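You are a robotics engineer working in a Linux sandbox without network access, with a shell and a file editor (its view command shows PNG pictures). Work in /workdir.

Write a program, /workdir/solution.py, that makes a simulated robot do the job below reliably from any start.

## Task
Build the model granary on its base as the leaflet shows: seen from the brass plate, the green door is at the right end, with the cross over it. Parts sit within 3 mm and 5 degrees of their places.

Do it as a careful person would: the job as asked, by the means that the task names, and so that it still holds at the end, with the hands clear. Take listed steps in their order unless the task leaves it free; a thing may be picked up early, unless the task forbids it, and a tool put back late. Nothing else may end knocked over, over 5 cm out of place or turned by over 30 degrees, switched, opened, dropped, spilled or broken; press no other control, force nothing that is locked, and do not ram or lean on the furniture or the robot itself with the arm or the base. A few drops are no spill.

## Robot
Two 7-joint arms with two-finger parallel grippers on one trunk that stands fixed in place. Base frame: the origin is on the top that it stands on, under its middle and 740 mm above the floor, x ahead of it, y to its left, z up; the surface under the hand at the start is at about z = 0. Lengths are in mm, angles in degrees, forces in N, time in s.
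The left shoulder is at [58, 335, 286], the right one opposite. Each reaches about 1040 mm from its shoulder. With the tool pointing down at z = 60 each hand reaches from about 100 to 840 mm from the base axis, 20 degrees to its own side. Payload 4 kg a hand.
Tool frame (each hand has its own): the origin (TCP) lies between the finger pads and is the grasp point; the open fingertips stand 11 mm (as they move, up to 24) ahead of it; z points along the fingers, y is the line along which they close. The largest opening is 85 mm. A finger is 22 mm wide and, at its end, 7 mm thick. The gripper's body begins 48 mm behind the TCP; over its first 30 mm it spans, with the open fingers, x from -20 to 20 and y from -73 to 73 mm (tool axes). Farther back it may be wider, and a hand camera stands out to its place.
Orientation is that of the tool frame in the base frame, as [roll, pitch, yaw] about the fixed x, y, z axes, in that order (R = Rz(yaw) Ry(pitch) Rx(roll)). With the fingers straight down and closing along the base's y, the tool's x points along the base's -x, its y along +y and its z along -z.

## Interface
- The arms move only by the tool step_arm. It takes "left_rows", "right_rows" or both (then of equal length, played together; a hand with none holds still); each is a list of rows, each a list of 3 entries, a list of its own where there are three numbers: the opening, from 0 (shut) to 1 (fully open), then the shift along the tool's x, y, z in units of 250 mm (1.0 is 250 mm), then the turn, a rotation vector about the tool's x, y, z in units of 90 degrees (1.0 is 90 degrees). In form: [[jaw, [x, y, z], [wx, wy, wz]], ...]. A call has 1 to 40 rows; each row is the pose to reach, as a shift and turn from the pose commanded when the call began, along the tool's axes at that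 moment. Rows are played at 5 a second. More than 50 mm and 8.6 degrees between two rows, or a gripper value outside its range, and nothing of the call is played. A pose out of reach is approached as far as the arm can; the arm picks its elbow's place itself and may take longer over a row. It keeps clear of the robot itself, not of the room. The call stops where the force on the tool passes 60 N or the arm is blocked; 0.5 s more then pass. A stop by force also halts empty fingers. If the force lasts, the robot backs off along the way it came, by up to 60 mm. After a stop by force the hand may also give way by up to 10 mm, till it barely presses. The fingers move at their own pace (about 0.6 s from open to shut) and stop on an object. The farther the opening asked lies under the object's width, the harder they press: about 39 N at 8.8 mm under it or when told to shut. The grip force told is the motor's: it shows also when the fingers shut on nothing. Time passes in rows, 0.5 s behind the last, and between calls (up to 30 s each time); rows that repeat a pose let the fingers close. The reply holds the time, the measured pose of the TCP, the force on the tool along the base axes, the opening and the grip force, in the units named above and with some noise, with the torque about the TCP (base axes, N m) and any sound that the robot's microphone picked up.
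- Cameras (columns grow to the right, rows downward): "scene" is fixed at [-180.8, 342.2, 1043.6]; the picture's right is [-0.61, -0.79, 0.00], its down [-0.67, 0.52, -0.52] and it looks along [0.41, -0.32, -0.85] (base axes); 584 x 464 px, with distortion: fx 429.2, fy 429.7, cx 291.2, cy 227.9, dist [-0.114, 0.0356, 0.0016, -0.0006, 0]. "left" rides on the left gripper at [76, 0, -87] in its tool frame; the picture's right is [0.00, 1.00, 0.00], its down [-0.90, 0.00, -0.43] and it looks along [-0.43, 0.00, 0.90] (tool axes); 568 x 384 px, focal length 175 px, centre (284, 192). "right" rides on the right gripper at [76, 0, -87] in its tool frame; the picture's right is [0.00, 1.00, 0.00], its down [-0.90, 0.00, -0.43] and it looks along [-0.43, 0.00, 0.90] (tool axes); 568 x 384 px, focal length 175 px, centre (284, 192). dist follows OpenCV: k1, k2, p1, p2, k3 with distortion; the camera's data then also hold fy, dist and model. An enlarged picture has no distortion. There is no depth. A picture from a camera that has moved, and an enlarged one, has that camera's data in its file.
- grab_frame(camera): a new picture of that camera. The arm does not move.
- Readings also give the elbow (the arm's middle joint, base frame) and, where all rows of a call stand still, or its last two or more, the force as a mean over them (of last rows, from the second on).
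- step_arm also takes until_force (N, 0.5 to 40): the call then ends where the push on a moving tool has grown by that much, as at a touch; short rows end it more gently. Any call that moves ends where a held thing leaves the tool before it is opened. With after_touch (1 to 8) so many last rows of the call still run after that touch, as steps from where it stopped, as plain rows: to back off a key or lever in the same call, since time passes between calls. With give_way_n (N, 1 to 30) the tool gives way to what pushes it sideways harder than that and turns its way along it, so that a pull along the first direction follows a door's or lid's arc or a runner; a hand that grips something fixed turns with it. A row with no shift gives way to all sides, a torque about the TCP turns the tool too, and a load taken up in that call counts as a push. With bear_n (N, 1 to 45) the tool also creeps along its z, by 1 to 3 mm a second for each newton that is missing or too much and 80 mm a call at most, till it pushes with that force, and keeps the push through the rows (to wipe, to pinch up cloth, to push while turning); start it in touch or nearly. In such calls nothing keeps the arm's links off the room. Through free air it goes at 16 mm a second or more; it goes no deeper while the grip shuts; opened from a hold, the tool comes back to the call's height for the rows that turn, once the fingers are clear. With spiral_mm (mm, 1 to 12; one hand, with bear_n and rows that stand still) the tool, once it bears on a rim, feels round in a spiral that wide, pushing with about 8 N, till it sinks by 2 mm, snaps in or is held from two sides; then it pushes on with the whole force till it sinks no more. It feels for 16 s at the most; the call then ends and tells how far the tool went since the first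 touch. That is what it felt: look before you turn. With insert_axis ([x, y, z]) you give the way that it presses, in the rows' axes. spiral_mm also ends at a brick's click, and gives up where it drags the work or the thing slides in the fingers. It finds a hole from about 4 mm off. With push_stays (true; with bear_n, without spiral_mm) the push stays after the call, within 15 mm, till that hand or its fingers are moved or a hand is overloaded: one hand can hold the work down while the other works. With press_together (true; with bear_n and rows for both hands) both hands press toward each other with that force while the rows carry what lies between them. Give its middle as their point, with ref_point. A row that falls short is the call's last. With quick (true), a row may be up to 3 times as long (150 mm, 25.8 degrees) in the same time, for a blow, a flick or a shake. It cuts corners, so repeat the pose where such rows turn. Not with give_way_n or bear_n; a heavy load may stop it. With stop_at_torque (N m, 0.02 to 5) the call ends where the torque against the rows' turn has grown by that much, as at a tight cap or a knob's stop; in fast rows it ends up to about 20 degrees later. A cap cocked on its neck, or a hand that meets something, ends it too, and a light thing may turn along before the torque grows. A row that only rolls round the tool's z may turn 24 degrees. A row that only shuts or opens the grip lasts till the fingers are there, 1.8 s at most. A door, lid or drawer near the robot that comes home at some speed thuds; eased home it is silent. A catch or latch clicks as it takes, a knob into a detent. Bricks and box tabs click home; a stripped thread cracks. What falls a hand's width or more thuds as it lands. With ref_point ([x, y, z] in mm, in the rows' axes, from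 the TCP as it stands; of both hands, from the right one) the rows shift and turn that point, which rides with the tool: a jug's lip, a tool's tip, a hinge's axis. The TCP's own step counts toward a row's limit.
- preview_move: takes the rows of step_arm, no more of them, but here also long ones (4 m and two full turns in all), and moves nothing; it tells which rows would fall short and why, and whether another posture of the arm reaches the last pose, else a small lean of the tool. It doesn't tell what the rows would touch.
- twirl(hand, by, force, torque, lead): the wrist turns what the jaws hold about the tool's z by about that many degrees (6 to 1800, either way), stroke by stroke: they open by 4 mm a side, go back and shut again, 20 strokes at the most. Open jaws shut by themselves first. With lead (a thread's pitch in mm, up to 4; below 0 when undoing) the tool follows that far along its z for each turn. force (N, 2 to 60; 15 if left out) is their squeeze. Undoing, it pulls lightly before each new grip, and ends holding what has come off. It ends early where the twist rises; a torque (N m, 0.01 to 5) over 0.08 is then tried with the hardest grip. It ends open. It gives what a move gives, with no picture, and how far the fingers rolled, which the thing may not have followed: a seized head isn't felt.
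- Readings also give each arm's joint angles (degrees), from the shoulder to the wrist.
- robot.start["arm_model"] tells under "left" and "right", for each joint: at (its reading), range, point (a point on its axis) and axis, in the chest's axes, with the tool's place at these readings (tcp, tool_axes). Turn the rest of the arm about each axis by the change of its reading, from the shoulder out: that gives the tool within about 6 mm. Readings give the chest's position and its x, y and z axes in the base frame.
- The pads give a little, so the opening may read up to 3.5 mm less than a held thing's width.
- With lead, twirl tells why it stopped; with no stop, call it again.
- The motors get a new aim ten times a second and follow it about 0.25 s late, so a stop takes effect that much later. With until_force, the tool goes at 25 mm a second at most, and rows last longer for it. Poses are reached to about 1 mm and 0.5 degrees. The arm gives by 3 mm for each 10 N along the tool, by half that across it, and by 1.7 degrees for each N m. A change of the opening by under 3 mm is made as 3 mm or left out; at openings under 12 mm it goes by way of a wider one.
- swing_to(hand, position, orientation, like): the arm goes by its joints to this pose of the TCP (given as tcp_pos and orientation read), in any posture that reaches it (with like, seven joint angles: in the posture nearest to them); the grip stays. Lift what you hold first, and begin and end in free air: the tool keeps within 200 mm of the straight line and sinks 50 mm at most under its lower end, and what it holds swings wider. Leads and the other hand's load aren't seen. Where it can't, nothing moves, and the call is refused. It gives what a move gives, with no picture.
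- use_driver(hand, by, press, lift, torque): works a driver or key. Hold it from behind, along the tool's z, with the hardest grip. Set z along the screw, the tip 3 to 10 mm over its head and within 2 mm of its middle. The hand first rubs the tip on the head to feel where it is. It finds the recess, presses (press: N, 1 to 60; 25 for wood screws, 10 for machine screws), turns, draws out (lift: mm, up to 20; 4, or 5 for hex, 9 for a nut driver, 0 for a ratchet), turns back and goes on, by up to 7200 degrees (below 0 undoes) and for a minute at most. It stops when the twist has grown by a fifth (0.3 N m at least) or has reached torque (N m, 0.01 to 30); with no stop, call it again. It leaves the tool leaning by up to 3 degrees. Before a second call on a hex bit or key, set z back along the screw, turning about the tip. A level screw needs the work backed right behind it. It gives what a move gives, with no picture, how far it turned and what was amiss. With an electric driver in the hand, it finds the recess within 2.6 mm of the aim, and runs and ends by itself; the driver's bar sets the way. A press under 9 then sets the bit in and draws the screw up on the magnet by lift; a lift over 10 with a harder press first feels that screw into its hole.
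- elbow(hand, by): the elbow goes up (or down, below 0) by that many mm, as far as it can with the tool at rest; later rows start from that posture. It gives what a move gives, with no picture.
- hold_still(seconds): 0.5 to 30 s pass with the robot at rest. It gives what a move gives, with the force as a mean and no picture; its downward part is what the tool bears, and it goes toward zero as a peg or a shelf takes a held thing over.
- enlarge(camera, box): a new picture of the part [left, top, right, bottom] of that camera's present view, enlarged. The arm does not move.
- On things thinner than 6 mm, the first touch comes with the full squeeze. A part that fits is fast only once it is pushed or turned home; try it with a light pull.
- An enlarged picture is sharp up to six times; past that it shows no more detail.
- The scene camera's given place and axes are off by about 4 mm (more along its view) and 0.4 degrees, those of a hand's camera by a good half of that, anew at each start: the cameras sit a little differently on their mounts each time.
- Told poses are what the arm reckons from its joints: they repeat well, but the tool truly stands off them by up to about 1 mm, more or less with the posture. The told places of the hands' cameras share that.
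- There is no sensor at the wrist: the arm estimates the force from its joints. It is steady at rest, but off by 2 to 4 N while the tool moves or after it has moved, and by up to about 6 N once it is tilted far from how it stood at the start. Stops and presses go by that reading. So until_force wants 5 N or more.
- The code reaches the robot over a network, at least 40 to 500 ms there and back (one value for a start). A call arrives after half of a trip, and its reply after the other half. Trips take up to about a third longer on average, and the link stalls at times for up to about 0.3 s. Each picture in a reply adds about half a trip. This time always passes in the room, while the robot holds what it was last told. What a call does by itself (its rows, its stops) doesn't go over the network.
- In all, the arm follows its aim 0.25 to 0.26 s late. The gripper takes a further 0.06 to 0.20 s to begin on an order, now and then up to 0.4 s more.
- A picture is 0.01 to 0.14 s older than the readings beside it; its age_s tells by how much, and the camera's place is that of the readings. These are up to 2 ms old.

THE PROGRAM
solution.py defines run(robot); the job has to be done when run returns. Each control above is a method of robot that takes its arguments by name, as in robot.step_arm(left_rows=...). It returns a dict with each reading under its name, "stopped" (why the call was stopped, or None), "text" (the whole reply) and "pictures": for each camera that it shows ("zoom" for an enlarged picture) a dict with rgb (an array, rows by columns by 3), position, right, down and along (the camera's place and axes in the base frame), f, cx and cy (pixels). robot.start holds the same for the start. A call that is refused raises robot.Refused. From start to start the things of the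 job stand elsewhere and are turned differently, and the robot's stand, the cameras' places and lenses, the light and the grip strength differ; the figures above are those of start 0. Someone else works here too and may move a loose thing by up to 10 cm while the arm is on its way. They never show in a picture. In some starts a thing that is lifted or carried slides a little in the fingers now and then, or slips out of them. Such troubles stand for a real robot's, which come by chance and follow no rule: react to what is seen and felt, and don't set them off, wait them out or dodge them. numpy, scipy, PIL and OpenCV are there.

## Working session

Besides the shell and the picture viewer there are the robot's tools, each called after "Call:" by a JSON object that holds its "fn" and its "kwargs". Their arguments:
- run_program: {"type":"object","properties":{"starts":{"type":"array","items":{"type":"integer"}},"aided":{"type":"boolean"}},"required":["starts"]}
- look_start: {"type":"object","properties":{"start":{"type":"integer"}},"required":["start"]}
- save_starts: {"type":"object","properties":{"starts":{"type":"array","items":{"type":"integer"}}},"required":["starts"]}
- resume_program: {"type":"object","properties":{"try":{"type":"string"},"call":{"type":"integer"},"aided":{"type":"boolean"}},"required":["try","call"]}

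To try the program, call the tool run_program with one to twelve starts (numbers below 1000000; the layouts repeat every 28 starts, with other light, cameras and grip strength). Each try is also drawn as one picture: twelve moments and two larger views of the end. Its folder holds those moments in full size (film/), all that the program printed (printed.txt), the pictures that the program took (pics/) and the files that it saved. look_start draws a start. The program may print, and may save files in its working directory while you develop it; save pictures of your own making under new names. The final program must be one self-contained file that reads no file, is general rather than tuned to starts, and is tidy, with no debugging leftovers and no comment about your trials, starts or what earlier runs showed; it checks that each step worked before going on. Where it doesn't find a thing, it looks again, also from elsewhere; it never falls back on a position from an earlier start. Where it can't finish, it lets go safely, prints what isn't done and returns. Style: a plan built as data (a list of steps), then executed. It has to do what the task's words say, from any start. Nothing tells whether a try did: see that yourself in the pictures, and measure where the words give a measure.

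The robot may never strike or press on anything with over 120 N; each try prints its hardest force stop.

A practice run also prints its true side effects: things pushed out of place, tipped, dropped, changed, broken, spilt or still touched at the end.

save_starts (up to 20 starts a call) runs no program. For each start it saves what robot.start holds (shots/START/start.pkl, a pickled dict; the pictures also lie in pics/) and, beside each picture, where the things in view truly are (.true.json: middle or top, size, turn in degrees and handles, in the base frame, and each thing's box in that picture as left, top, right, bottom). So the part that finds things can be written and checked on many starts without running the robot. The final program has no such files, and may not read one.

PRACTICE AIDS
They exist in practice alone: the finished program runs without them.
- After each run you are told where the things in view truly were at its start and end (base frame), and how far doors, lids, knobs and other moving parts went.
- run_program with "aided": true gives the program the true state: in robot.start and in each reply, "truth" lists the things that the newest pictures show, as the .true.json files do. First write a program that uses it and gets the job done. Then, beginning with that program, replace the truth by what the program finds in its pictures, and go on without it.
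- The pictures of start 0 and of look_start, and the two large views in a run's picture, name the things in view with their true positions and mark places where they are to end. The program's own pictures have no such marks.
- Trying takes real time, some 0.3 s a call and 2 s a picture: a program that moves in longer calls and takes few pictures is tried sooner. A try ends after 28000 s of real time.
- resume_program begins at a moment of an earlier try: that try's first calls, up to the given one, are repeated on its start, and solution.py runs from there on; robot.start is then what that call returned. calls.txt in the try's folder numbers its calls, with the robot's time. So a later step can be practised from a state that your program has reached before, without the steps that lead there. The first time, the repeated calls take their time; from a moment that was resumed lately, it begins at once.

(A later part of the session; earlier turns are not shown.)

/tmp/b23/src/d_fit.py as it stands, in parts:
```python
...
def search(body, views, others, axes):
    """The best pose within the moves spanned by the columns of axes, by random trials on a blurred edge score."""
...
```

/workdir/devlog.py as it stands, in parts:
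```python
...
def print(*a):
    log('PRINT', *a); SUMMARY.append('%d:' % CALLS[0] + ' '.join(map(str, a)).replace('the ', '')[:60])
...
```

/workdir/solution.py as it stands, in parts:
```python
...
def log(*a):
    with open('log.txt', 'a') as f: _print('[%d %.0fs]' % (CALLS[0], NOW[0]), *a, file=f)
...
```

```bash
cd /workdir && cat src/g_find.py
```

```text
# ---------------------------------------------------------------- finding things on the table

LEVELS = (3.0, 9.0, 15.0, 27.0, 43.0, 56.0, 68.0)
PAINTS = ("table", "red", "wood", "grey")


def paints(view):
    """For each pixel, how much it looks like each of PAINTS, from 0 to 100."""
    if view.paints is None:
        red, blue = np.subtract(tints(view), np.reshape(view.tint, (2, 1, 1)), dtype=np.float32)
        table = np.clip((red + 0.17 + np.minimum(blue + 0.1, 0.0)) / 0.1, 0, 1)
        brick = np.clip((-0.47 - red) / 0.12, 0, 1)
        wood = np.clip(blue / 0.1, 0, 1) * (1 - table - brick)
        view.paints = np.round(100 * np.dstack([table, brick, wood, 1 - table - brick - wood])).astype(np.uint8)
    return view.paints


def unexplained(view, known, table):
    """The view's paints, with nothing said where it looks past the table or at a known body."""
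    covered = ndimage.binary_dilation(view.silhouette([*known, *view.screens]), iterations=3)
    return paints(view) * (view.silhouette([table]) & ~covered)[..., None]


def evidence(images, views, grid):
    """For each of PAINTS, level and cell: how well the views agree that there is such paint, up to 40."""
    maps = np.empty((len(PAINTS), len(LEVELS), *grid.size[::-1]), np.int8)
    for k, level in enumerate(LEVELS):
        seen = np.zeros((*grid.size[::-1], len(PAINTS)), np.uint16)
        for view, image in zip(views, images):
            seen += grid.rectify(view, image, level)
        table, red, wood, grey = np.moveaxis(seen, -1, 0) / (seen.sum(-1, dtype=np.float32) + 70.0)
        maps[:, k] = 40 * np.array([np.minimum(2.5 * table, 1.0), red - 3 * table, wood + 0.5 * (grey + red) - 3 * table, grey + 0.3 * wood - 3 * table])
    return maps


def template(kind, rest):
    """Probes in and closely round a resting thing, as rows of x, y, level, paint and weight."""
    things = [(kind, rest)] + [(part, rest @ place) for part, place in kind.cargo]
    corners = np.vstack([carry(pose, part.shape.corners) for part, pose in things])
    dice = np.random.default_rng(0)
    levels = dice.integers(0, np.searchsorted(LEVELS, corners[:, 2].max()), 8000)
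    points = np.column_stack([dice.uniform(corners.min(0)[:2] - 10, corners.max(0)[:2] + 10, (8000, 2)), np.take(LEVELS, levels)])
    distances = np.array([part.shape.distance(carry(inverse(pose), points)) for part, pose in things])
    paint = np.take([PAINTS.index(part.paint) for part, _ in things], distances.argmin(0))
    outside = np.min([part.shape.distance(carry(inverse(pose), points - drop * UP))
                      for part, pose in things for drop in (-20, -10, 0, 10, 20)], axis=0)
    inside, halo = np.flatnonzero(distances.min(0) < -0.7)[:130], np.flatnonzero((outside > 3.5) & (outside < 10))[:110]
    return np.vstack([np.column_stack([points[inside, :2], levels[inside], paint[inside], np.full(len(inside), 0.6 / len(inside))]),
                      np.column_stack([points[halo, :2], levels[halo], 0 * halo, np.full(len(halo), 0.4 / len(halo))])])


def likely_poses(kind, rest, maps, grid, count):
    """The places where the evidence suits a thing that rests in this way, the best first."""
    probes = template(kind, rest)
    middle = probes[probes[:, 3] > 0, :2].mean(0)
    probes[:, :2] -= middle
    extent = np.abs(probes[:, :2]).max()
    pad = int(1.5 * extent / grid.cell) + 6
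    padded = np.pad(maps, ((0, 0), (0, 0), (pad, pad), (pad, pad)))
    layers = np.ravel_multi_index((probes[:, 3].astype(int), probes[:, 2].astype(int), pad, pad), padded.shape)

    def scores(cells, yaw):
        steps = np.round(carry(turn(z=yaw), probes[:, :3])[:, :2] / grid.cell).astype(int)
        starts = cells @ [1, padded.shape[3]]
        return sum(padded.ravel()[starts + step] * weight for step, weight in zip(layers + steps @ [1, padded.shape[3]], probes[:, 4] / 40))

    stride = 1 if extent < 60 else 3
    used = np.unique(probes[probes[:, 3] > 0, 2]).astype(int)
    cells = np.argwhere(maps[1:, used, ::stride, ::stride].max((0, 1)) > 12)[:, ::-1] * stride
    span = 360.0 / kind.turns if rest[2, 2] > 0.99 else 360.0
    yaws = np.arange(0.0, span, 15.0 if extent < 60 else 5.0)
    table = np.array([scores(cells, yaw) for yaw in yaws])
    found = []
    while len(found) < count and table.size and table.max() > 0.3:
        k, cell = np.unravel_index(table.argmax(), table.shape)
        found.append(shift(*(grid.low + cells[cell] * grid.cell)) @ turn(z=yaws[k]) @ shift(*-middle) @ rest)
        table[:, np.linalg.norm(cells - cells[cell], axis=1) * grid.cell < max(18.0, extent / 2)] = 0.0
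    return found


def likeness(body, views, images):
    """How well a body's silhouette covers one unexplained patch in the views: 1 for a perfect match."""
    hit = missed = 0.0
    for view, image in zip(views, images):
        pixels = view.project(carry(body.pose, body.shape.corners))
        if view.shows(pixels).any():
            low, high = np.maximum(pixels.min(0) - 8, 0).astype(int), (pixels.max(0) + 9).astype(int)
            window = np.s_[low[1]:high[1], low[0]:high[0]]
            inside, table, thing = view.silhouette([body])[window], image[window][..., 0] / 100, image[window][..., 1:].sum(-1) / 100
            core = ndimage.binary_erosion(inside)
            ring = ndimage.binary_dilation(inside, iterations=6) & ~ndimage.binary_dilation(inside, iterations=2)
            hit += thing[inside].sum()
            missed += 3 * table[core].sum() + 1.5 * thing[ring].sum()
    return hit / (hit + missed + 100.0)


def overlap(body, others):
    """Whether a body reaches well into one of the others."""
    points = carry(body.pose, body.shape.skin(5.0))
    return cdist(spheres([body])[0], spheres(others)[0]).min() < 6.0 or any(
        min(clearance(points, [other], 0.0), clearance(carry(other.pose, other.shape.skin(5.0)), [body], 0.0))
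        < -2.0 - 0.04 * body.shape.radius for other in others)


def recognise(wanted, views, known, table, least):
    """Those of the wanted kinds of thing that the views show beside the known bodies, at least so plainly."""
    grid = Grid(table.shape.corners.min(0)[:2], table.shape.corners.max(0)[:2], 2.5)
    images = [unexplained(view, known, table) for view in views]
    maps = evidence(images, views, grid)
    guesses = []
    for kind in dict.fromkeys(wanted):
        for rest in (rest for rest in kind.attitudes if rest[2, 2] > -0.99):
            upright = rest[2, 2] > 0.99
            wide = ((4, 4, 0, 0, 0, 20) if kind.small else (12, 12, 0, 0, 0, 5)) if upright else (6, 6, 3, 15, 15, 15)
            fine = (4, 4, 0, 0, 0, 10 if kind.small else 3) if upright else (3, 3, 3, 10, 10, 10)
            for pose in likely_poses(kind, rest, maps, grid, 2 + upright * (wanted.count(kind) + kind.small)):
                near = [view for view in views if view.shows(view.project(carry(pose, kind.shape.corners))).any()]
                cargo = [Body(part.shape, pose @ place) for part, place in kind.cargo]
                found = fit(Body(kind.shape, pose), near, known + cargo, freedom(wide), freedom(fine))
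                quality = found.support * likeness(Body(kind.shape, found.pose), views, images) - 0.05 * (not upright)
                if quality > least:
                    guesses.append((quality, kind, found.pose))
    wanted, accepted = list(wanted), []
    for _, kind, pose in sorted(guesses, key=lambda guess: -guess[0]):
        if kind in wanted and not overlap(Body(kind.shape, pose), known + [thing.body for thing in accepted]):
            wanted.remove(kind)
            accepted.append(Thing(kind, pose))
    return accepted


def panel_contrast(panel, pose, views, bodies):
    """How much a panel's tint stands out from the face round it, and how many pixels of it tell so."""
    normal = pose[:3, :3] @ panel.normal
    inner, outer = (carry(pose, points) for points in (panel.inner, panel.outer))
    contrast = area = 0.0
    for view in views:
        sight = view.eye - inner.mean(0)
        seen = [points[view.shows(view.project(points), 2) & ~hidden(view.eye, points, bodies + view.screens)] for points in (inner, outer)]
        if unit(sight) @ normal > 0.2 and min(map(len, seen)) > 4:
            logs = [np.log(view.colours(view.project(points)) + 6.0) for points in seen]
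            pixels = panel.area * len(seen[0]) / len(inner) * (unit(sight) @ normal) * view.focus ** 2 / (sight @ sight)
            contrast += pixels * (np.median(logs[0], axis=0) - np.median(logs[1], axis=0)) @ panel.hue
            area += pixels
    return contrast / (area + 1e-9), area


# ---------------------------------------------------------------- finding a part that may lie anyhow, also on other things

def relief(view, things):
    """For each pixel, the height of the thing that it shows, and which thing that is, counted from 1."""
    codes = np.zeros(view.size[::-1], np.uint16)
    for k, thing in enumerate(things, 1):
        points = carry(thing.pose, thing.shape.skin(2.0))
        pixels = view.project(points).round().astype(int)
        shown = view.shows(pixels)
        np.maximum.at(codes, (pixels[shown, 1], pixels[shown, 0]), 64 * points[shown, 2].clip(0, 900).astype(np.uint16) + k)
    return np.divmod(ndimage.grey_closing(ndimage.grey_dilation(codes, 3), 5), 64)


def clues(view, kind, things, fixtures, table):
    """For each pixel: how its paint speaks for a part, how near an unexplained edge is, and whether it counts; then its relief."""
    heights, owners = relief(view, things)
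    _, red, wood, grey = np.moveaxis(paints(view) / np.float32(100), -1, 0)
    suits, odd = red if kind.paint == "red" else wood + grey, np.ones_like(red)
    light, blue = np.log(cv2.GaussianBlur(view.rgb.mean(2, dtype=np.float32), (0, 0), 1.0) + 20.0), tints(view)[1]
    edges = cv2.Canny(np.uint8(90 * (light - 2.9)), 18, 36) * (ndimage.grey_dilation(suits, 5) > 0.5)
    bodies = [thing.body for thing in things]
    for k in np.unique(owners[owners > 0]):
        own = owners == k
        if (things[k - 1].kind.paint == "red") == (kind.paint == "red"):
            odd[own] = np.maximum((light[own] - np.percentile(light[own], 70)) / 0.12, (np.percentile(blue[own], 30) - blue[own]) / 0.05) - 1
        points, stretch = edge_points(bodies[k - 1], view, bodies, 8.0)
        cv2.polylines(edges, view.project(np.stack([points - stretch / 2, points + stretch / 2], 1)).round().astype(np.int32), False, 0, 5)
    telling = view.silhouette([table]) & ~ndimage.binary_dilation(view.silhouette(fixtures + view.screens), iterations=3)
    counts = ~ndimage.binary_dilation(view.silhouette(view.screens[:2]), iterations=3)
    nearness = np.exp(-(ndimage.distance_transform_edt(edges == 0) / 2.5) ** 2)
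    return np.float16(np.dstack([telling * (suits * odd.clip(0, 1) - 3 * (1 - suits)), counts * nearness, counts])), heights


def likely_anyhow(kind, volume, low, cell):
    """The poses that suit a volume of clues best, bred from random ones."""
    dice, shape = np.random.default_rng(0), kind.shape
    inside = dice.uniform(shape.corners.min(0), shape.corners.max(0), (2000, 3))
    sharp = shape.edges[np.einsum("ej,ej->e", shape.edges[:, 2], shape.edges[:, 3]) < 0.8]
    lengths = np.linalg.norm(sharp[:, 1] - sharp[:, 0], axis=1)
    sharp, along = dice.choice(sharp, 60, p=lengths / lengths.sum()), dice.random((60, 1))
    probes = np.vstack([inside[shape.distance(inside) < -0.5][:30], sharp[:, 0] * along + sharp[:, 1] * (1 - along)]) - shape.centre

    def scores(spins, middles):
        points = (spins.as_matrix().astype(np.float32) @ np.float32(probes.T / cell) + np.float32((middles - low) / cell + 0.5)[..., None])
        cells = np.ravel_multi_index(np.moveaxis(points.astype(np.int16), 1, 0)[::-1], volume.shape[:3], mode="clip")
        return volume.reshape(-1, 2)[cells[:, :30], 0].mean(1) + 2.0 * volume.reshape(-1, 2)[cells[:, 30:], 1].mean(1)

    count, chances = 20000, np.float64(volume.sum(-1).clip(1e-3, None).ravel()) ** 4
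    spins = Rotation.from_rotvec(dice.normal(size=(count, 3)) * dice.choice([0.0, 0.3, 2.0], (count, 1)))
    spins = Rotation.from_rotvec(dice.uniform(0, 2 * np.pi, (count, 1)) * UP) * spins * Rotation.from_matrix(dice.choice(kind.attitudes, count)[:, :3, :3])
    middles = np.transpose(np.unravel_index(dice.choice(len(chances), count, p=chances / chances.sum()), volume.shape[:3]))[:, ::-1] * cell + low
    middles -= spins.apply(dice.choice(probes, count))
    best = scores(spins, middles)
    for count, rounds, stride in ((5000, 8, 0.15), (1500, 25, 0.1), (500, 50, 0.04)):
        keep = np.argsort(-best)[:count]
        spins, middles, best = spins[keep], middles[keep], best[keep]
        for _ in range(rounds):
            steps = dice.normal(0, stride, (2, count, 3)) * dice.random((count, 1))
            trial = Rotation.from_rotvec(2.0 * steps[0]) * spins, middles + shape.radius * steps[1]
            score = scores(*trial)
            better = (score > best)[:, None]
            spins, middles = Rotation.from_quat(np.where(better, trial[0].as_quat(), spins.as_quat())), np.where(better, trial[1], middles)
            best = np.maximum(best, score)
    traits = np.hstack([middles / shape.radius, 0.6 * spins.apply(UP)])
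    while best.max() > 0.2:
        k = best.argmax()
        yield shift(*middles[k]) @ turn(*spins[k].as_rotvec(degrees=True)) @ shift(*-shape.centre)
        best[np.linalg.norm(traits - traits[k], axis=1) < 0.2] = 0.0


def credible(body, views, known):
    """Whether a body is seen from two sides, and is for the most part clear of the table and the known ones."""
    skin = carry(body.pose, body.shape.skin(5.0))
    buried = np.min([shape.distance(carry(inverse(pose), skin)) for shape, pose in known], axis=0) < -2.0
    eyes = [view.eye for view in views if len(edge_points(body, view, known, 7.0)[0]) >= 8]
    return (buried.mean() < 0.3 and lowest(body) > -5.0 and cdist(spheres([body])[0], spheres(known)[0]).min() > 6.0
            and any(np.linalg.norm(eye - eyes[0]) > 60.0 for eye in eyes))


def hunt(part, views, things, fixtures, table, radius):
    """The pose of a lost part, if the views show it plainly within a radius of where it was."""
    kind, middle = part.kind, part.pose[:3, 3]
    grid, levels = Grid(middle[:2] - radius, middle[:2] + radius, 3.0), np.arange(-3.0, min(middle[2] + 130.0, 270.0), 3.0)
    found = [clues(view, kind, things, fixtures, table) for view in views]
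    volume = np.full((len(levels), *grid.size[::-1], 2), (-1.0, 0.0), np.float16)
    for k, level in list(enumerate(levels))[1:-1]:
        seen = sum(grid.rectify(view, image * np.float32(heights <= level)[..., None], level) for view, (image, heights) in zip(views, found))
        volume[k, 1:-1, 1:-1] = (seen[..., :2] / (seen[..., 2:] + 1.5)).clip(-1, 1)[1:-1, 1:-1]
    known = fixtures + [thing.body for thing in things]
    best, least = None, 0.4
    for k, pose in enumerate([part.pose, *itertools.islice(likely_anyhow(kind, volume, np.append(grid.low, levels[0]), grid.cell), 20)]):
        for slack in ((5, 5, 6, 15, 15, 15), (2, 2, 3, 6, 6, 6)):
            pivot = pose[:3, :3] @ kind.shape.centre
            one = fit(Body(kind.shape, pose), views, known, freedom(slack, pivot=pivot), freedom((3, 3, 3, 8, 8, 8), pivot=pivot))
            pose = one.pose
        quality = one.support * one.count / (one.count + 20)
        if quality > least and credible(Body(kind.shape, one.pose), views, known):
            best, least = one.pose, quality + 0.1 * (k == 0)
    return best
```

```bash
cd /workdir && cat > t70.py <<'E'
import re,glob,sys,numpy as np,collections
np.set_printoptions(precision=1,suppress=True,linewidth=200)
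D=collections.defaultdict(list)
for g in sys.argv[1:]:
  for f in glob.glob('runs/%s/log.txt'%g):
    for l in open(f):
        m=re.search(r'placed (.*?) off \[(.*?)\]',l)
        if m: D[re.sub(r' \d','',m.group(1))].append(list(map(float,m.group(2).split())))
for k,v in D.items():
    v=np.array(v); print('%-12s'%k,len(v),'mean',v.mean(0),'sd',v.std(0),'max',np.abs(v).max(0))
E
python3 t70.py '02[3-7]_*'; grep -h "askew" runs/02[0-7]_*/log.txt | sed 's/.*PRINT//' | sort | uniq -c; cat src/d_fit.py | sed -n 1,224p
```

```text
pillar       144 mean [-0.1  0.   0.2 -0.   0.1  0.1] sd [0.5 0.5 0.4 0.3 0.3 0.4] max [1.3 1.  1.2 0.7 0.6 1.5]
capstone     144 mean [ 0.1 -0.   1.  -0.1  0.2  0. ] sd [0.4 0.5 0.6 0.3 0.4 0.2] max [1.3 1.1 2.5 0.8 1.  0.5]
floor        23 mean [ 0.1 -0.1  0.1 -0.  -0.  -0. ] sd [0.4 0.5 0.5 0.1 0.1 0.1] max [0.9 1.2 1.2 0.4 0.3 0.4]
door gable   23 mean [ 0.3 -0.1 -0.2 -0.   0.1  0. ] sd [0.4 0.5 0.4 0.1 0.1 0.2] max [1.2 1.3 1.5 0.3 0.3 0.4]
plain gable  22 mean [ 0.3 -0.1 -0.  -0.  -0.   0. ] sd [0.4 0.3 0.6 0.1 0.2 0.2] max [1.3 0.8 1.8 0.2 0.7 0.7]
front wall   21 mean [ 0.3  0.   1.   0.1 -0.1  0. ] sd [0.5 0.5 0.8 0.4 0.2 0.1] max [1.1 1.3 2.8 1.1 0.5 0.2]
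back wall    18 mean [ 0.1  0.   0.7  0.  -0.2  0. ] sd [0.5 0.6 0.9 0.2 0.2 0.2] max [1.  1.2 2.5 0.6 0.5 0.4]
roof         17 mean [ 0.1  0.   0.2 -0.  -0.1 -0. ] sd [0.5 0.8 0.3 0.2 0.1 0.3] max [1.  2.2 1.1 0.4 0.3 0.8]
cross        16 mean [ 0.1 -0.  -0.3  0.  -0.1  0.1] sd [0.4 0.4 0.8 0.2 0.2 0.2] max [0.7 1.  1.3 0.3 0.5 0.6]
pinnacle     15 mean [ 0.1  0.1  0.  -0.   0.1  0.1] sd [0.4 0.4 0.5 0.2 0.3 0.4] max [0.7 0.8 1.1 0.4 0.7 0.9]
# ---------------------------------------------------------------- pictures and fitting shapes to them

class View:
    """A picture with its camera's pose (x right, y down, z ahead) and whatever of the robot is in the way."""

    def __init__(self, picture, mount=np.eye(4), screens=()):
        self.rgb, self.focus = picture["rgb"], picture["f"]
        self.centre = np.array([picture["cx"], picture["cy"]]) - 0.5
        self.size = np.array(self.rgb.shape[1::-1])
        self.lens = np.array([[self.focus, 0.0, self.centre[0]], [0.0, self.focus, self.centre[1]], [0.0, 0.0, 1.0]])
        if "dist" in picture:
            self.rgb = cv2.undistort(self.rgb, self.lens, np.array(picture["dist"]))
        self.told = shift(*picture["position"])
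        self.told[:3, :3] = Rotation.from_matrix(np.column_stack([picture[key] for key in ("right", "down", "along")])).as_matrix()
        self.remount(mount)
        self.screens = list(screens)
        self.tint = self.paints = None

    def remount(self, mount):
        self.pose = self.told @ mount
        self.eye = self.pose[:3, 3]

    def project(self, points):
        local = (points - self.eye) @ self.pose[:3, :3]
        return self.centre + self.focus * local[..., :2] / np.maximum(local[..., 2:], 1e-3)

    def shows(self, pixels, margin=0):
        return ((pixels >= margin) & (pixels <= self.size - 1 - margin)).all(-1)

    def ahead(self, ends):
        """Those parts of some edges that lie well ahead of the camera."""
        depth = (ends - self.eye) @ self.pose[:3, 2] - 20.0
        ends, depth = ends[depth.max(1) > 0], depth[depth.max(1) > 0]
        behind = np.minimum(depth, 0.0) / np.minimum(depth - depth[:, ::-1], -1e-9)
        return ends + behind[..., None] * (ends[:, ::-1] - ends)

    def silhouette(self, bodies):
        """The pixels that the bodies cover."""
        mask = np.zeros(self.size[::-1], np.uint8)
        for shape, pose in bodies:
            middle = (carry(pose, shape.centre) - self.eye) @ self.pose[:3, :3]
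            slack = shape.radius * np.hypot(self.focus, self.size.max() + np.abs(self.centre).max())
            if np.any(np.abs(self.focus * middle[:2] + (self.centre - self.size / 2) * middle[2]) > self.size / 2 * middle[2] + slack):
                continue
            for solid in shape.solids:
                pixels = self.project(self.ahead(carry(pose, solid.edges[:, :2]))).reshape(-1, 2)
                if len(pixels):
                    cv2.fillConvexPoly(mask, cv2.convexHull(np.round(pixels * 4).astype(np.int32)), 1, shift=2)
        return mask > 0

    def blind(self):
        """The pixels on or near whatever is in the way, other than the camera's own gripper."""
        return cv2.dilate(self.silhouette(self.screens[2:]).view(np.uint8), np.ones((9, 9), np.uint8)) > 0

    def clear(self, pixels):
        columns, rows = np.moveaxis(np.clip(np.round(pixels), 0, self.size - 1).astype(int), -1, 0)
        return ~self.blind[rows, columns]

    def smooth(self):
        return cv2.GaussianBlur(self.rgb.astype(np.uint16) * 256, (0, 0), 0.7)

    def colours(self, pixels):
        flat = pixels.reshape(len(pixels), -1, 2).astype(np.float32)
        found = cv2.remap(self.smooth, flat, None, cv2.INTER_LINEAR, borderMode=cv2.BORDER_REPLICATE)
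        return found.reshape(pixels.shape[:-1] + (3,)) / np.float32(256.0)


Trace = namedtuple("Trace", "points pixels normals levers contrast scale")
Fit = namedtuple("Fit", "pose support count")


def edge_points(body, view, others, pitch):
    """Points on those edges of a body that the view shows, and the stretch of edge that each stands for."""
    shape, pose = body
    ends, normals = carry(pose, shape.edges[:, :2]), shape.edges[:, 2:] @ pose[:3, :3].T
    facing = np.einsum("ekj,ej->ek", normals, unit(view.eye - ends.mean(1)))
    sharp = np.einsum("ej,ej->e", normals[:, 0], normals[:, 1])
    sharp = (sharp < 0.8) | (sharp > 0.99999)
    ends = view.ahead(ends[(facing.max(1) > 0.08) & sharp | (facing.max(1) > 0) & (facing.min(1) <= 0) & ~sharp])
    lengths = np.linalg.norm(np.diff(view.project(ends), axis=1)[:, 0], axis=1)
    counts = np.where(lengths > 1.0, np.clip(np.round(lengths / pitch), 1, 300), 0).astype(int)
    edge = np.repeat(np.arange(len(ends)), counts)
    stretch = (ends[edge, 1] - ends[edge, 0]) / counts[edge, None]
    points = ends[edge, 0] + stretch * (np.arange(len(edge)) - (np.cumsum(counts) - counts)[edge] + 0.5)[:, None]
    keep = view.shows(view.project(points), 3)
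    keep[keep] = ~hidden(view.eye, points[keep], [body, *others, *view.screens])
    return points[keep], stretch[keep]


def trace(body, view, others, reach, pitch):
    """The contrast across a body's edges, out to reach pixels, and how a move of the body shifts each edge."""
    points, stretch = edge_points(body, view, others, pitch)
    clear = view.clear(view.project(points))
    if not clear.any():
        return None
    points, stretch = points[clear], stretch[clear]
    pixels = view.project(points)
    along = view.project(points + stretch / 2) - view.project(points - stretch / 2)
    normals = unit(along) @ np.array([[0.0, 1.0], [-1.0, 0.0]])
    across = np.arange(-reach - 1, reach + 2)[:, None, None] * normals[:, None, None]
    strips = pixels[:, None, None] + across + np.linspace(-0.4, 0.4, 5)[:, None] * along[:, None, None]
    profile = view.colours(strips).mean(2)
    contrast = np.linalg.norm(profile[:, 2:] - profile[:, :-2], axis=2) / (0.02 * profile[:, 1:-1].mean(2) + 2.0)
    contrast *= view.clear(strips[:, 1:-1, 2])
    pull = np.stack([((view.project(points + 0.01 * axis) - pixels) * normals).sum(1) / 0.01 for axis in np.eye(3)], 1)
    levers = np.hstack([pull, np.radians(np.cross(points - body.pose[:3, 3], pull))])
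    return Trace(points, pixels, normals, levers, contrast, np.linalg.norm(pull, axis=1))


def traces(body, views, others, reach, pitch=7.0):
    found = [one for one in (trace(body, view, others, reach, pitch) for view in views) if one]
    return Trace(*map(np.concatenate, zip(*found))) if found else None


def edginess(contrast):
    """From 0 for grain to 1 for a plain edge."""
    return contrast ** 2 / (contrast ** 2 + 9.0)


def nearest_edges(found):
    """For each point, the offset in pixels of the edge that suits it best, and how plain that edge is."""
    contrast = found.contrast
    reach = contrast.shape[1] // 2
    before, middle, after = contrast[:, :-2], contrast[:, 1:-1], contrast[:, 2:]
    offsets = np.arange(1 - reach, reach)
    merit = np.where((middle >= before) & (middle > after), edginess(middle), 0.0)
    rows, best = np.arange(len(merit)), (merit * np.exp(-(offsets / reach) ** 2 * 1.5)).argmax(1)
    before, middle, after = before[rows, best], middle[rows, best], after[rows, best]
    fraction = np.clip((after - before) / np.maximum(2 * (2 * middle - before - after), 1e-6), -0.5, 0.5)
    return offsets[best] + fraction, merit[rows, best]


def search(body, views, others, axes):
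    """The best pose within the moves spanned by the columns of axes, by random trials on a blurred edge score."""
    dice = np.random.default_rng(0)
    pose = body.pose
    for share in (1.0, 0.35):
        probe = traces(Body(body.shape, pose), views, others, 1, 14.0)
        if probe is None:
            break
        reach = int(np.clip(np.percentile(np.abs(probe.levers @ axes).sum(1), 80) * share, 4, 90))
        found = traces(Body(body.shape, pose), views, others, reach, max(7.0, len(probe.points) / 25.0))
        merit = edginess(found.contrast)
        merit = merit * (found.contrast >= ndimage.maximum_filter1d(found.contrast, 3, axis=1))
        merit = ndimage.maximum_filter1d(merit, 1 + 2 * (reach // 20), axis=1)
        merit = np.pad(ndimage.gaussian_filter1d(merit, 0.6 + reach / 25, axis=1), ((0, 0), (1, 1)))
        levers = (found.levers @ axes).astype(np.float32)
        rows = np.arange(len(merit)) * merit.shape[1]
        trials = dice.uniform(-share, share, (4000, axes.shape[1]))
        trials[0] = 0.0
        for spread in (0.12, 0.05, 0.02, 0.0):
            places = np.clip(trials.astype(np.float32) @ levers.T + (reach + 1.5), 0, 2 * reach + 2).astype(int)
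            scores = merit.ravel()[places + rows].mean(1) * (1.0 - 0.05 * (trials ** 2).mean(1))
            best = trials[np.argsort(-scores)[:20]]
            trials = np.vstack([best, best.repeat(40, 0) + dice.normal(0, spread * share, (800, axes.shape[1]))])
        pose = nudge(pose, axes @ best[0])
    return pose


def solve(levers, offsets, merit, strayed, tolerance):
    """The step that takes up most of the offsets, heeding neither stray ones nor moves that they leave open."""
    step = np.zeros(len(strayed))
    for _ in range(6):
        weighted = levers.T * merit / (1.0 + ((offsets - levers @ step) / tolerance) ** 2) ** 2 / 4.0
        step = np.linalg.solve(weighted @ levers + np.eye(len(step)), weighted @ offsets - strayed)
    return step


def settle(body, views, others, axes, prior):
    """The pose that lays the body's edges on the nearest ones in the views, staying loosely near the prior."""
    pose, support, count = body.pose, 0.0, 0
    for reach in (6, 4, 3):
        found = traces(Body(body.shape, pose), views, others, reach)
        if found is None:
            return Fit(pose, 0.0, 0)
        offsets, merit = nearest_edges(found)
        levers = found.levers @ axes
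        strayed = np.linalg.lstsq(axes, offset(prior, pose), rcond=None)[0]
        step = solve(levers, offsets, merit, strayed, reach / 4)
        pose = nudge(pose, axes @ step)
        support, count = np.mean(merit * np.exp(-((offsets - levers @ step) / 1.5) ** 2)), len(merit)
    return Fit(pose, support, count)


def freedom(slack, frame=np.eye(4), pivot=np.zeros(3)):
    """Moves of the given sizes along a frame's axes, and about them at a pivot off the origin, as columns; a size of zero leaves one out."""
    moves = np.kron(np.eye(2), frame[:3, :3]) * slack
    moves[:3] += np.radians(np.cross(pivot, moves[3:].T).T)
    return moves[:, np.array(slack) > 0]


def fit(body, views, others, wide, fine):
    """Search for a body within the wide moves, then settle it with the fine ones."""
    pose = body.pose if wide is None else search(body, views, others, wide)
    return settle(Body(body.shape, pose), views, others, fine, body.pose)


def calibrate(views, bodies):
    """How one camera sits on its mount, from its views of bodies that stand on the table."""
    poses, mount = [body.pose for body in bodies], np.zeros(6)
    sliding = freedom((4.0, 4.0, 0.0, 0.0, 0.0, 2.0))
    slack = np.array([3.0, 3.0, 5.0, 0.3, 0.3, 0.3])
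    for reach in (18, 14, 12, 10, 8, 6, 5, 4, 3, 3):
        for view in views:
            view.remount(nudge(np.eye(4), mount))
        placed = [Body(body.shape, pose) for body, pose in zip(bodies, poses)]
        levers, offsets, merits = [np.zeros((0, 6 + 3 * len(bodies)))], [[]], [[]]
        for view, (k, body) in itertools.product(views, enumerate(placed)):
            found = trace(body, view, placed[:k] + placed[k + 1:], reach, 14.0)
            if found:
                pull, rows = found.levers[:, :3], np.zeros((len(found.points), levers[0].shape[1]))
                rows[:, :6] = -np.hstack([pull, np.radians(np.cross(found.points - view.eye, pull))]) @ freedom(slack, view.pose)
                rows[:, 6 + 3 * k:9 + 3 * k] = found.levers @ sliding
                for collected, values in zip((levers, offsets, merits), (rows, *nearest_edges(found))):
                    collected.append(values)
        strayed = np.concatenate([mount / slack, np.zeros(3 * len(bodies))])
        step = solve(*map(np.concatenate, (levers, offsets, merits)), strayed, reach / 4)
        mount = mount + step[:6] * slack
        poses = [nudge(pose, sliding @ move) for pose, move in zip(poses, step[6:].reshape(-1, 3))]
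    return nudge(np.eye(4), mount)
```

```bash
cd /workdir && cat ed.py && cat src/f_arm.py && sed -n 272,300p src/h_cell.py
```

```text
def sub(f,a,b,n=1):
    f=f if '/' in f or f.endswith('.py') else __import__('glob').glob(f'/workdir/src/{f}_*.py')[0]
    s=open(f).read(); assert s.count(a)>=1,(f,a); assert n!=1 or s.count(a)==1,('many',f,a); open(f,'w').write(s.replace(a,b))
def func(f,name,new):
    "replace a def (method or function) by name"
    import re
    f=__import__('glob').glob(f'/workdir/src/{f}_*.py')[0]; L=open(f).read().split('\n')
    i=[k for k,l in enumerate(L) if re.match(r'\s*(def|class) %s[(:]'%name,l)]; assert len(i)==1,(name,i); i=i[0]
    ind=len(L[i])-len(L[i].lstrip()); j=i+1
    while j<len(L) and (not L[j].strip() or len(L[j])-len(L[j].lstrip())>ind): j+=1
    while not L[j-1].strip(): j-=1
    if new is None:
        while j<len(L) and not L[j].strip(): j+=1
    open(f,'w').write('\n'.join(L[:i]+([] if new is None else new.strip('\n').split('\n'))+L[j:]))
# ---------------------------------------------------------------- one arm

UPPER_ARM, FOREARM, FULL_REACH = 421.0, 314.5, 728.0


def between(start, end, step):
    """Poses along the straight way from one pose to another, the last included."""
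    move = offset(start, end)
    count = int(max(1, np.ceil(np.linalg.norm(move[:3]) / step), np.ceil(np.linalg.norm(move[3:]) / 7.0)))
    return [nudge(start, move * k / count) for k in range(1, count + 1)]


class Arm:
    """Moves one hand, and takes its pictures."""

    def __init__(self, robot, name):
        self.robot, self.name = robot, name
        model = robot.start["arm_model"][name]
        self.shoulder = np.array([*model["point"][0][:2], model["point"][1][2]]) + robot.start["chest position"]
        self.side = np.sign(self.shoulder[1])
        self.column = Shape([loft(*(circle(98, z, *self.shoulder[:2], 12) for z in (0, 335)))])
        self.mount = np.eye(4)
        self.tint = self.load = self.held = self.grasp = None
        self.shunned, self.waits = [], False
        self.read(robot.start)
        self.aim, self.jaw = self.pose, min(self.width, OPENING)
        self.lens = inverse(self.pose) @ View(robot.start["pictures"][name]).told

    def read(self, reply):
        self.pose = shift(*reply[self.name + "_tcp_pos"])
        self.pose[:3, :3] = Rotation.from_euler("xyz", reply[self.name + "_orientation"], degrees=True).as_matrix()
        self.width = reply[self.name + "_gripper_width"]
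        self.squeeze = reply[self.name + "_finger_force"]
        self.force = np.array(reply[self.name + "_ft_force"])
        self.joints = np.array(reply[self.name + "_joint angles"])
        self.elbow = np.array(reply[self.name + "_elbow"])

    def rows(self, poses):
        rows, spin = [], np.zeros(3)
        for pose in poses:
            move = offset(np.eye(4), inverse(self.aim) @ pose)
            spin = min((move[3:] + 360.0 * k * unit(move[3:]) for k in (0, -1, 1)), key=lambda s: np.linalg.norm(s - spin))
            rows.append([self.jaw / OPENING, (move[:3] / 250).tolist(), (spin / 90).tolist()])
        return {self.name + "_rows": rows}

    def can_follow(self, poses):
        """Whether the robot's own preview finds the poses in reach and clear of itself."""
        try:
            reply = self.robot.preview_move(**self.rows(poses))
        except self.robot.Refused:
            return False
        return not any("short" in key for key in reply)

    def follow(self, poses, **options):
        """Play the poses as rows; returns why the arm stopped early, if it did."""
        while poses:
            count = next((k for k, pose in enumerate(poses[:40]) if apart(self.aim, pose)[1] > 120.0), 40)
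            part, poses = poses[:count], poses[count:]
            reply = self.robot.step_arm(**self.rows(part), **options)
            self.read(reply)
            distance, angle = apart(self.pose, part[-1])
            stopped = reply["stopped"] or ("fell short" if distance > 4.0 + 0.02 * apart(self.aim, self.pose)[0] or angle > 2.0 else None)
            self.aim = self.pose if stopped or distance > 4.0 or options.get("bear_n") else part[-1]
            self.watch_load(stopped)
            if stopped:
                return stopped
        return None

    def watch_load(self, stopped):
        """Keep up with where the held part is, and notice if it has gone."""
        if self.load:
            part = self.load
            part.pose = self.pose @ self.held
            if self.width < self.grasp.width - 4.5 or "left the tool" in (stopped or ""):
                self.load = None
                raise Lost(part, "slipped out of the fingers")

    def move(self, goal, step=40.0, **options):
        return self.follow(between(self.aim, goal, step), **options)

    def home_in(self, goal, step=8.0):
        """Move to a pose, and take up what the readings then show to be left."""
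        for _ in range(5):
            self.move(goal, step)
            error = offset(self.pose, goal)
            if np.abs(error[:2] @ self.level_axes()).max() < 0.55 and np.abs(error[3:]).max() < 0.45:
                return
            self.aim = self.pose

    def level_axes(self):
        """The line of closing and the one across it, on the table's plane."""
        return turn(z=bearing(self.pose[:, 1]))[:2, :2]

    def set_jaw(self, width):
        self.jaw = float(np.clip(width, 0.0, OPENING))
        self.follow([self.aim])

    def untwist(self):
        """Bring the elbow back over the line from shoulder to wrist; the tool ends where it began."""
        like = self.joints.copy()
        like[0], like[2] = -self.side * bearing(carry(self.aim, -WRIST * UP) - self.shoulder), 0.0
        angles = Rotation.from_matrix(self.aim[:3, :3]).as_euler("xyz", degrees=True)
        try:
            reply = self.robot.swing_to(hand=self.name, position=self.aim[:3, 3].tolist(), orientation=angles.tolist(), like=like.tolist())
        except self.robot.Refused:
            return
        self.read(reply)
        self.aim = self.pose if reply["stopped"] else self.aim
        self.watch_load(reply["stopped"])

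    def polar(self, pose):
        """A pose about the shoulder: radius, azimuth, height, the tool's lean (two) and its spin from mid range."""
        reach = pose[:2, 3] - self.shoulder[:2]
        local = turn(z=-bearing(reach)) @ pose
        axis = np.cross(-UP, local[:3, 2])
        lean = unit(axis) * np.degrees(np.arctan2(np.linalg.norm(axis), -local[2, 2]))
        spin = bearing((turn(*-lean) @ local)[:3, 0])
        return np.array([np.linalg.norm(reach), bearing(reach), pose[2, 3], lean[0], lean[1], spin])

    def cartesian(self, polar):
        radius, azimuth, height, lean_x, lean_y, spin = polar
        foot = shift(*self.shoulder[:2]) @ turn(z=azimuth) @ shift(radius, 0.0, height)
        return foot @ turn(lean_x, lean_y) @ turn(z=spin + 180.0) @ DOWN

    def polar_now(self):
        polar = self.polar(self.aim)
        wound = -self.side * (self.joints[6] + self.joints[4] * np.cos(np.radians(self.joints[5])))
        polar[5] = wound + wrap(polar[5] - wound)
        return polar

    def arc(self, start, end, rate=1.0):
        """Poses from one polar pose to another, so many to a row's length; the last is included."""
        change = end - start
        length = np.linalg.norm([change[0], np.radians(change[1]) * max(start[0], end[0]), change[2]])
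        angle = np.linalg.norm(change[3:5]) + abs(change[5] + change[1]) + 0.3 * abs(change[1])
        count = int(np.ceil(rate * max(length / 42.0, angle / 7.5)))
        return [self.cartesian(start + change * k / count) for k in range(1, count + 1)]

    def raised(self, polar, height):
        """The polar pose at another height, drawn in as far as the arm's reach asks."""
        polar = np.array([polar[0], polar[1], height, *polar[3:]])
        while polar[0] > 400.0 and np.linalg.norm(carry(self.cartesian(polar), -WRIST * UP) - self.shoulder) > FULL_REACH - 3.0:
            polar[0] -= 5.0
        return polar

    def postures(self, poses):
        """For tool poses: how awkward the best posture is (0 is easy, infinite is none), and where its elbow lies."""
        poses = np.asarray(poses)[:, None]
        tool = poses[..., :3, 2]
        reach = poses[..., :3, 3] - WRIST * tool - self.shoulder
        span = np.linalg.norm(reach, axis=-1, keepdims=True)
        ahead = reach / span
        side = unit(np.cross(UP, ahead))
        out = np.minimum((span ** 2 + UPPER_ARM ** 2 - FOREARM ** 2) / (2 * span), UPPER_ARM - 0.1)
        swivel = np.radians(np.arange(-60.0, 61.0, 10.0))[:, None]
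        elbow = out * ahead + np.sqrt(UPPER_ARM ** 2 - out ** 2) * (np.cos(swivel) * np.cross(ahead, side) + np.sin(swivel) * side)
        fore = unit(reach - elbow)
        hinge, wrist = unit(np.cross(elbow, fore)), unit(np.cross(fore, tool))
        cosines = [(hinge * wrist).sum(-1), (fore * tool).sum(-1), -(wrist * poses[..., :3, 1]).sum(-1)]
        roll, bend, spin = np.degrees(np.arccos(np.clip(cosines, -1, 1)))
        span = span[..., 0]
        cost = (swivel[:, 0] / 1.2) ** 2 + (roll / 120.0) ** 2
        for excess in ((20.0 - bend) / 15.0, (bend - 100.0) / 12.0, (spin - 135.0) / 25.0, (span - 700.0) / 28.0, (275.0 - span) / 23.0):
            cost += np.maximum(excess, 0.0) ** 2
        cost[(roll > 160.0) | (bend > 113.0) | (spin > 168.0) | (span < 252.0) | (span > FULL_REACH)] = np.inf
        return cost.min(1), self.shoulder + elbow[np.arange(len(cost)), cost.argmin(1)]

    def strain(self, poses, hovers):
        """How awkward it is to work at tool poses, coming from others."""
        strain = np.maximum(self.postures(poses)[0], self.postures(hovers)[0])
        strain += (np.maximum(-self.side * poses[:, 1, 3] - 40.0, 0.0) / 110.0) ** 2
        for shunned in self.shunned:
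            near = np.linalg.norm(poses[:, :2, 3] - shunned[:2, 3], axis=1) < 70.0
            strain += near * np.where(np.einsum("kij,ij->k", poses[:, :3, :3], shunned[:3, :3]) > 2.9, 30.0, 6.0)
        return strain

    def links(self, pose, elbow):
        """The arm from the table to the wrist."""
        pieces = [self.column.corners, strut(self.shoulder, elbow, 120), strut(elbow, carry(pose, -WRIST * UP), 110)]
        return Body(Shape(pieces), np.eye(4))

    def hand(self, pose, width):
        """The gripper at a pose, with what it holds."""
        bodies = [Body(shape, pose) for shape in gripper(width)]
        return bodies + ([Body(self.load.shape, pose @ self.held)] if self.load else [])

    def bodies(self):
        """The whole arm as it stands."""
        return [self.links(self.pose, self.elbow)] + [Body(shape, self.pose) for shape in (*gripper(self.width), CAMERA_CASE)]

    def view_from(self, pose):
        """A blank view with the tool at a pose, to tell what it would show."""
        axes = dict(zip(("right", "down", "along", "position"), (pose @ self.lens)[:3].T))
        blank = dict(axes, rgb=np.zeros((384, 568, 3), np.uint8), f=175.3, cx=284.0, cy=192.0)
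        return View(blank, self.mount, self.hand(pose, self.width))

    def enlarge(self, box_):
        reply = self.robot.enlarge(camera=self.name, box=[float(side) for side in box_])
        view = View(reply["pictures"]["zoom"], self.mount)
        self.pose = view.told @ inverse(self.lens)
        view.screens = self.hand(self.pose, self.width)
        view.tint = self.tint
        return view

    def photograph(self, points, margin=0.0):
        """A picture enlarged as far as it can be with the points, and a margin of pixels, in it."""
        whole = self.view_from(self.pose)
        pixels = np.clip(whole.project(points), 0, whole.size)
        half = whole.size / 2 * np.clip(((np.ptp(pixels, axis=0) + 2 * margin) / whole.size).max(), 1 / 6, 1.0)
        middle = np.clip((pixels.min(0) + pixels.max(0)) / 2, half, whole.size - half)
        return self.enlarge([*(middle - half), *(middle + half)])


            self.identify(views, SMALL, least)

    def take_stock(self, by_arm):
        """Calibrate the hand cameras on the large things, then find everything."""
        views = sum(by_arm.values(), [])
        for arm, own in by_arm.items():
            arm.tint = table_tint(own)
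            for view in own:
                view.tint = arm.tint
        for small in (False, True):
            self.forget_all()
            self.identify_all(views, small)
            for arm, own in by_arm.items():
                arm.mount = calibrate(own, [thing.body for thing in self.things if thing.kind is not LEAFLET and not thing.lost])
                for view in own:
                    view.remount(arm.mount)

    def with_panel(self, panel, choices, views):
        """Which of the choices, each a thing and a pose for it, has the panel; looks again if the views do not tell."""
        for _ in range(3):
            votes = []
            for thing, pose in choices:
                contrast, pixels = panel_contrast(panel, pose, views, self.bodies(thing))
                votes.append(np.clip(contrast - 0.18, -0.2, 0.2) * min(pixels, 200.0))
            if np.ptp(votes) > 8.0:
                return choices[np.argmax(votes)]
            ahead = np.vstack([carry(pose, panel.outer + 40.0 * panel.normal) for _, pose in choices])
            views = views + sum(self.look_round(ahead, 5).values(), [])
        raise Trouble(f"the {panel.name} is not to be seen")
```

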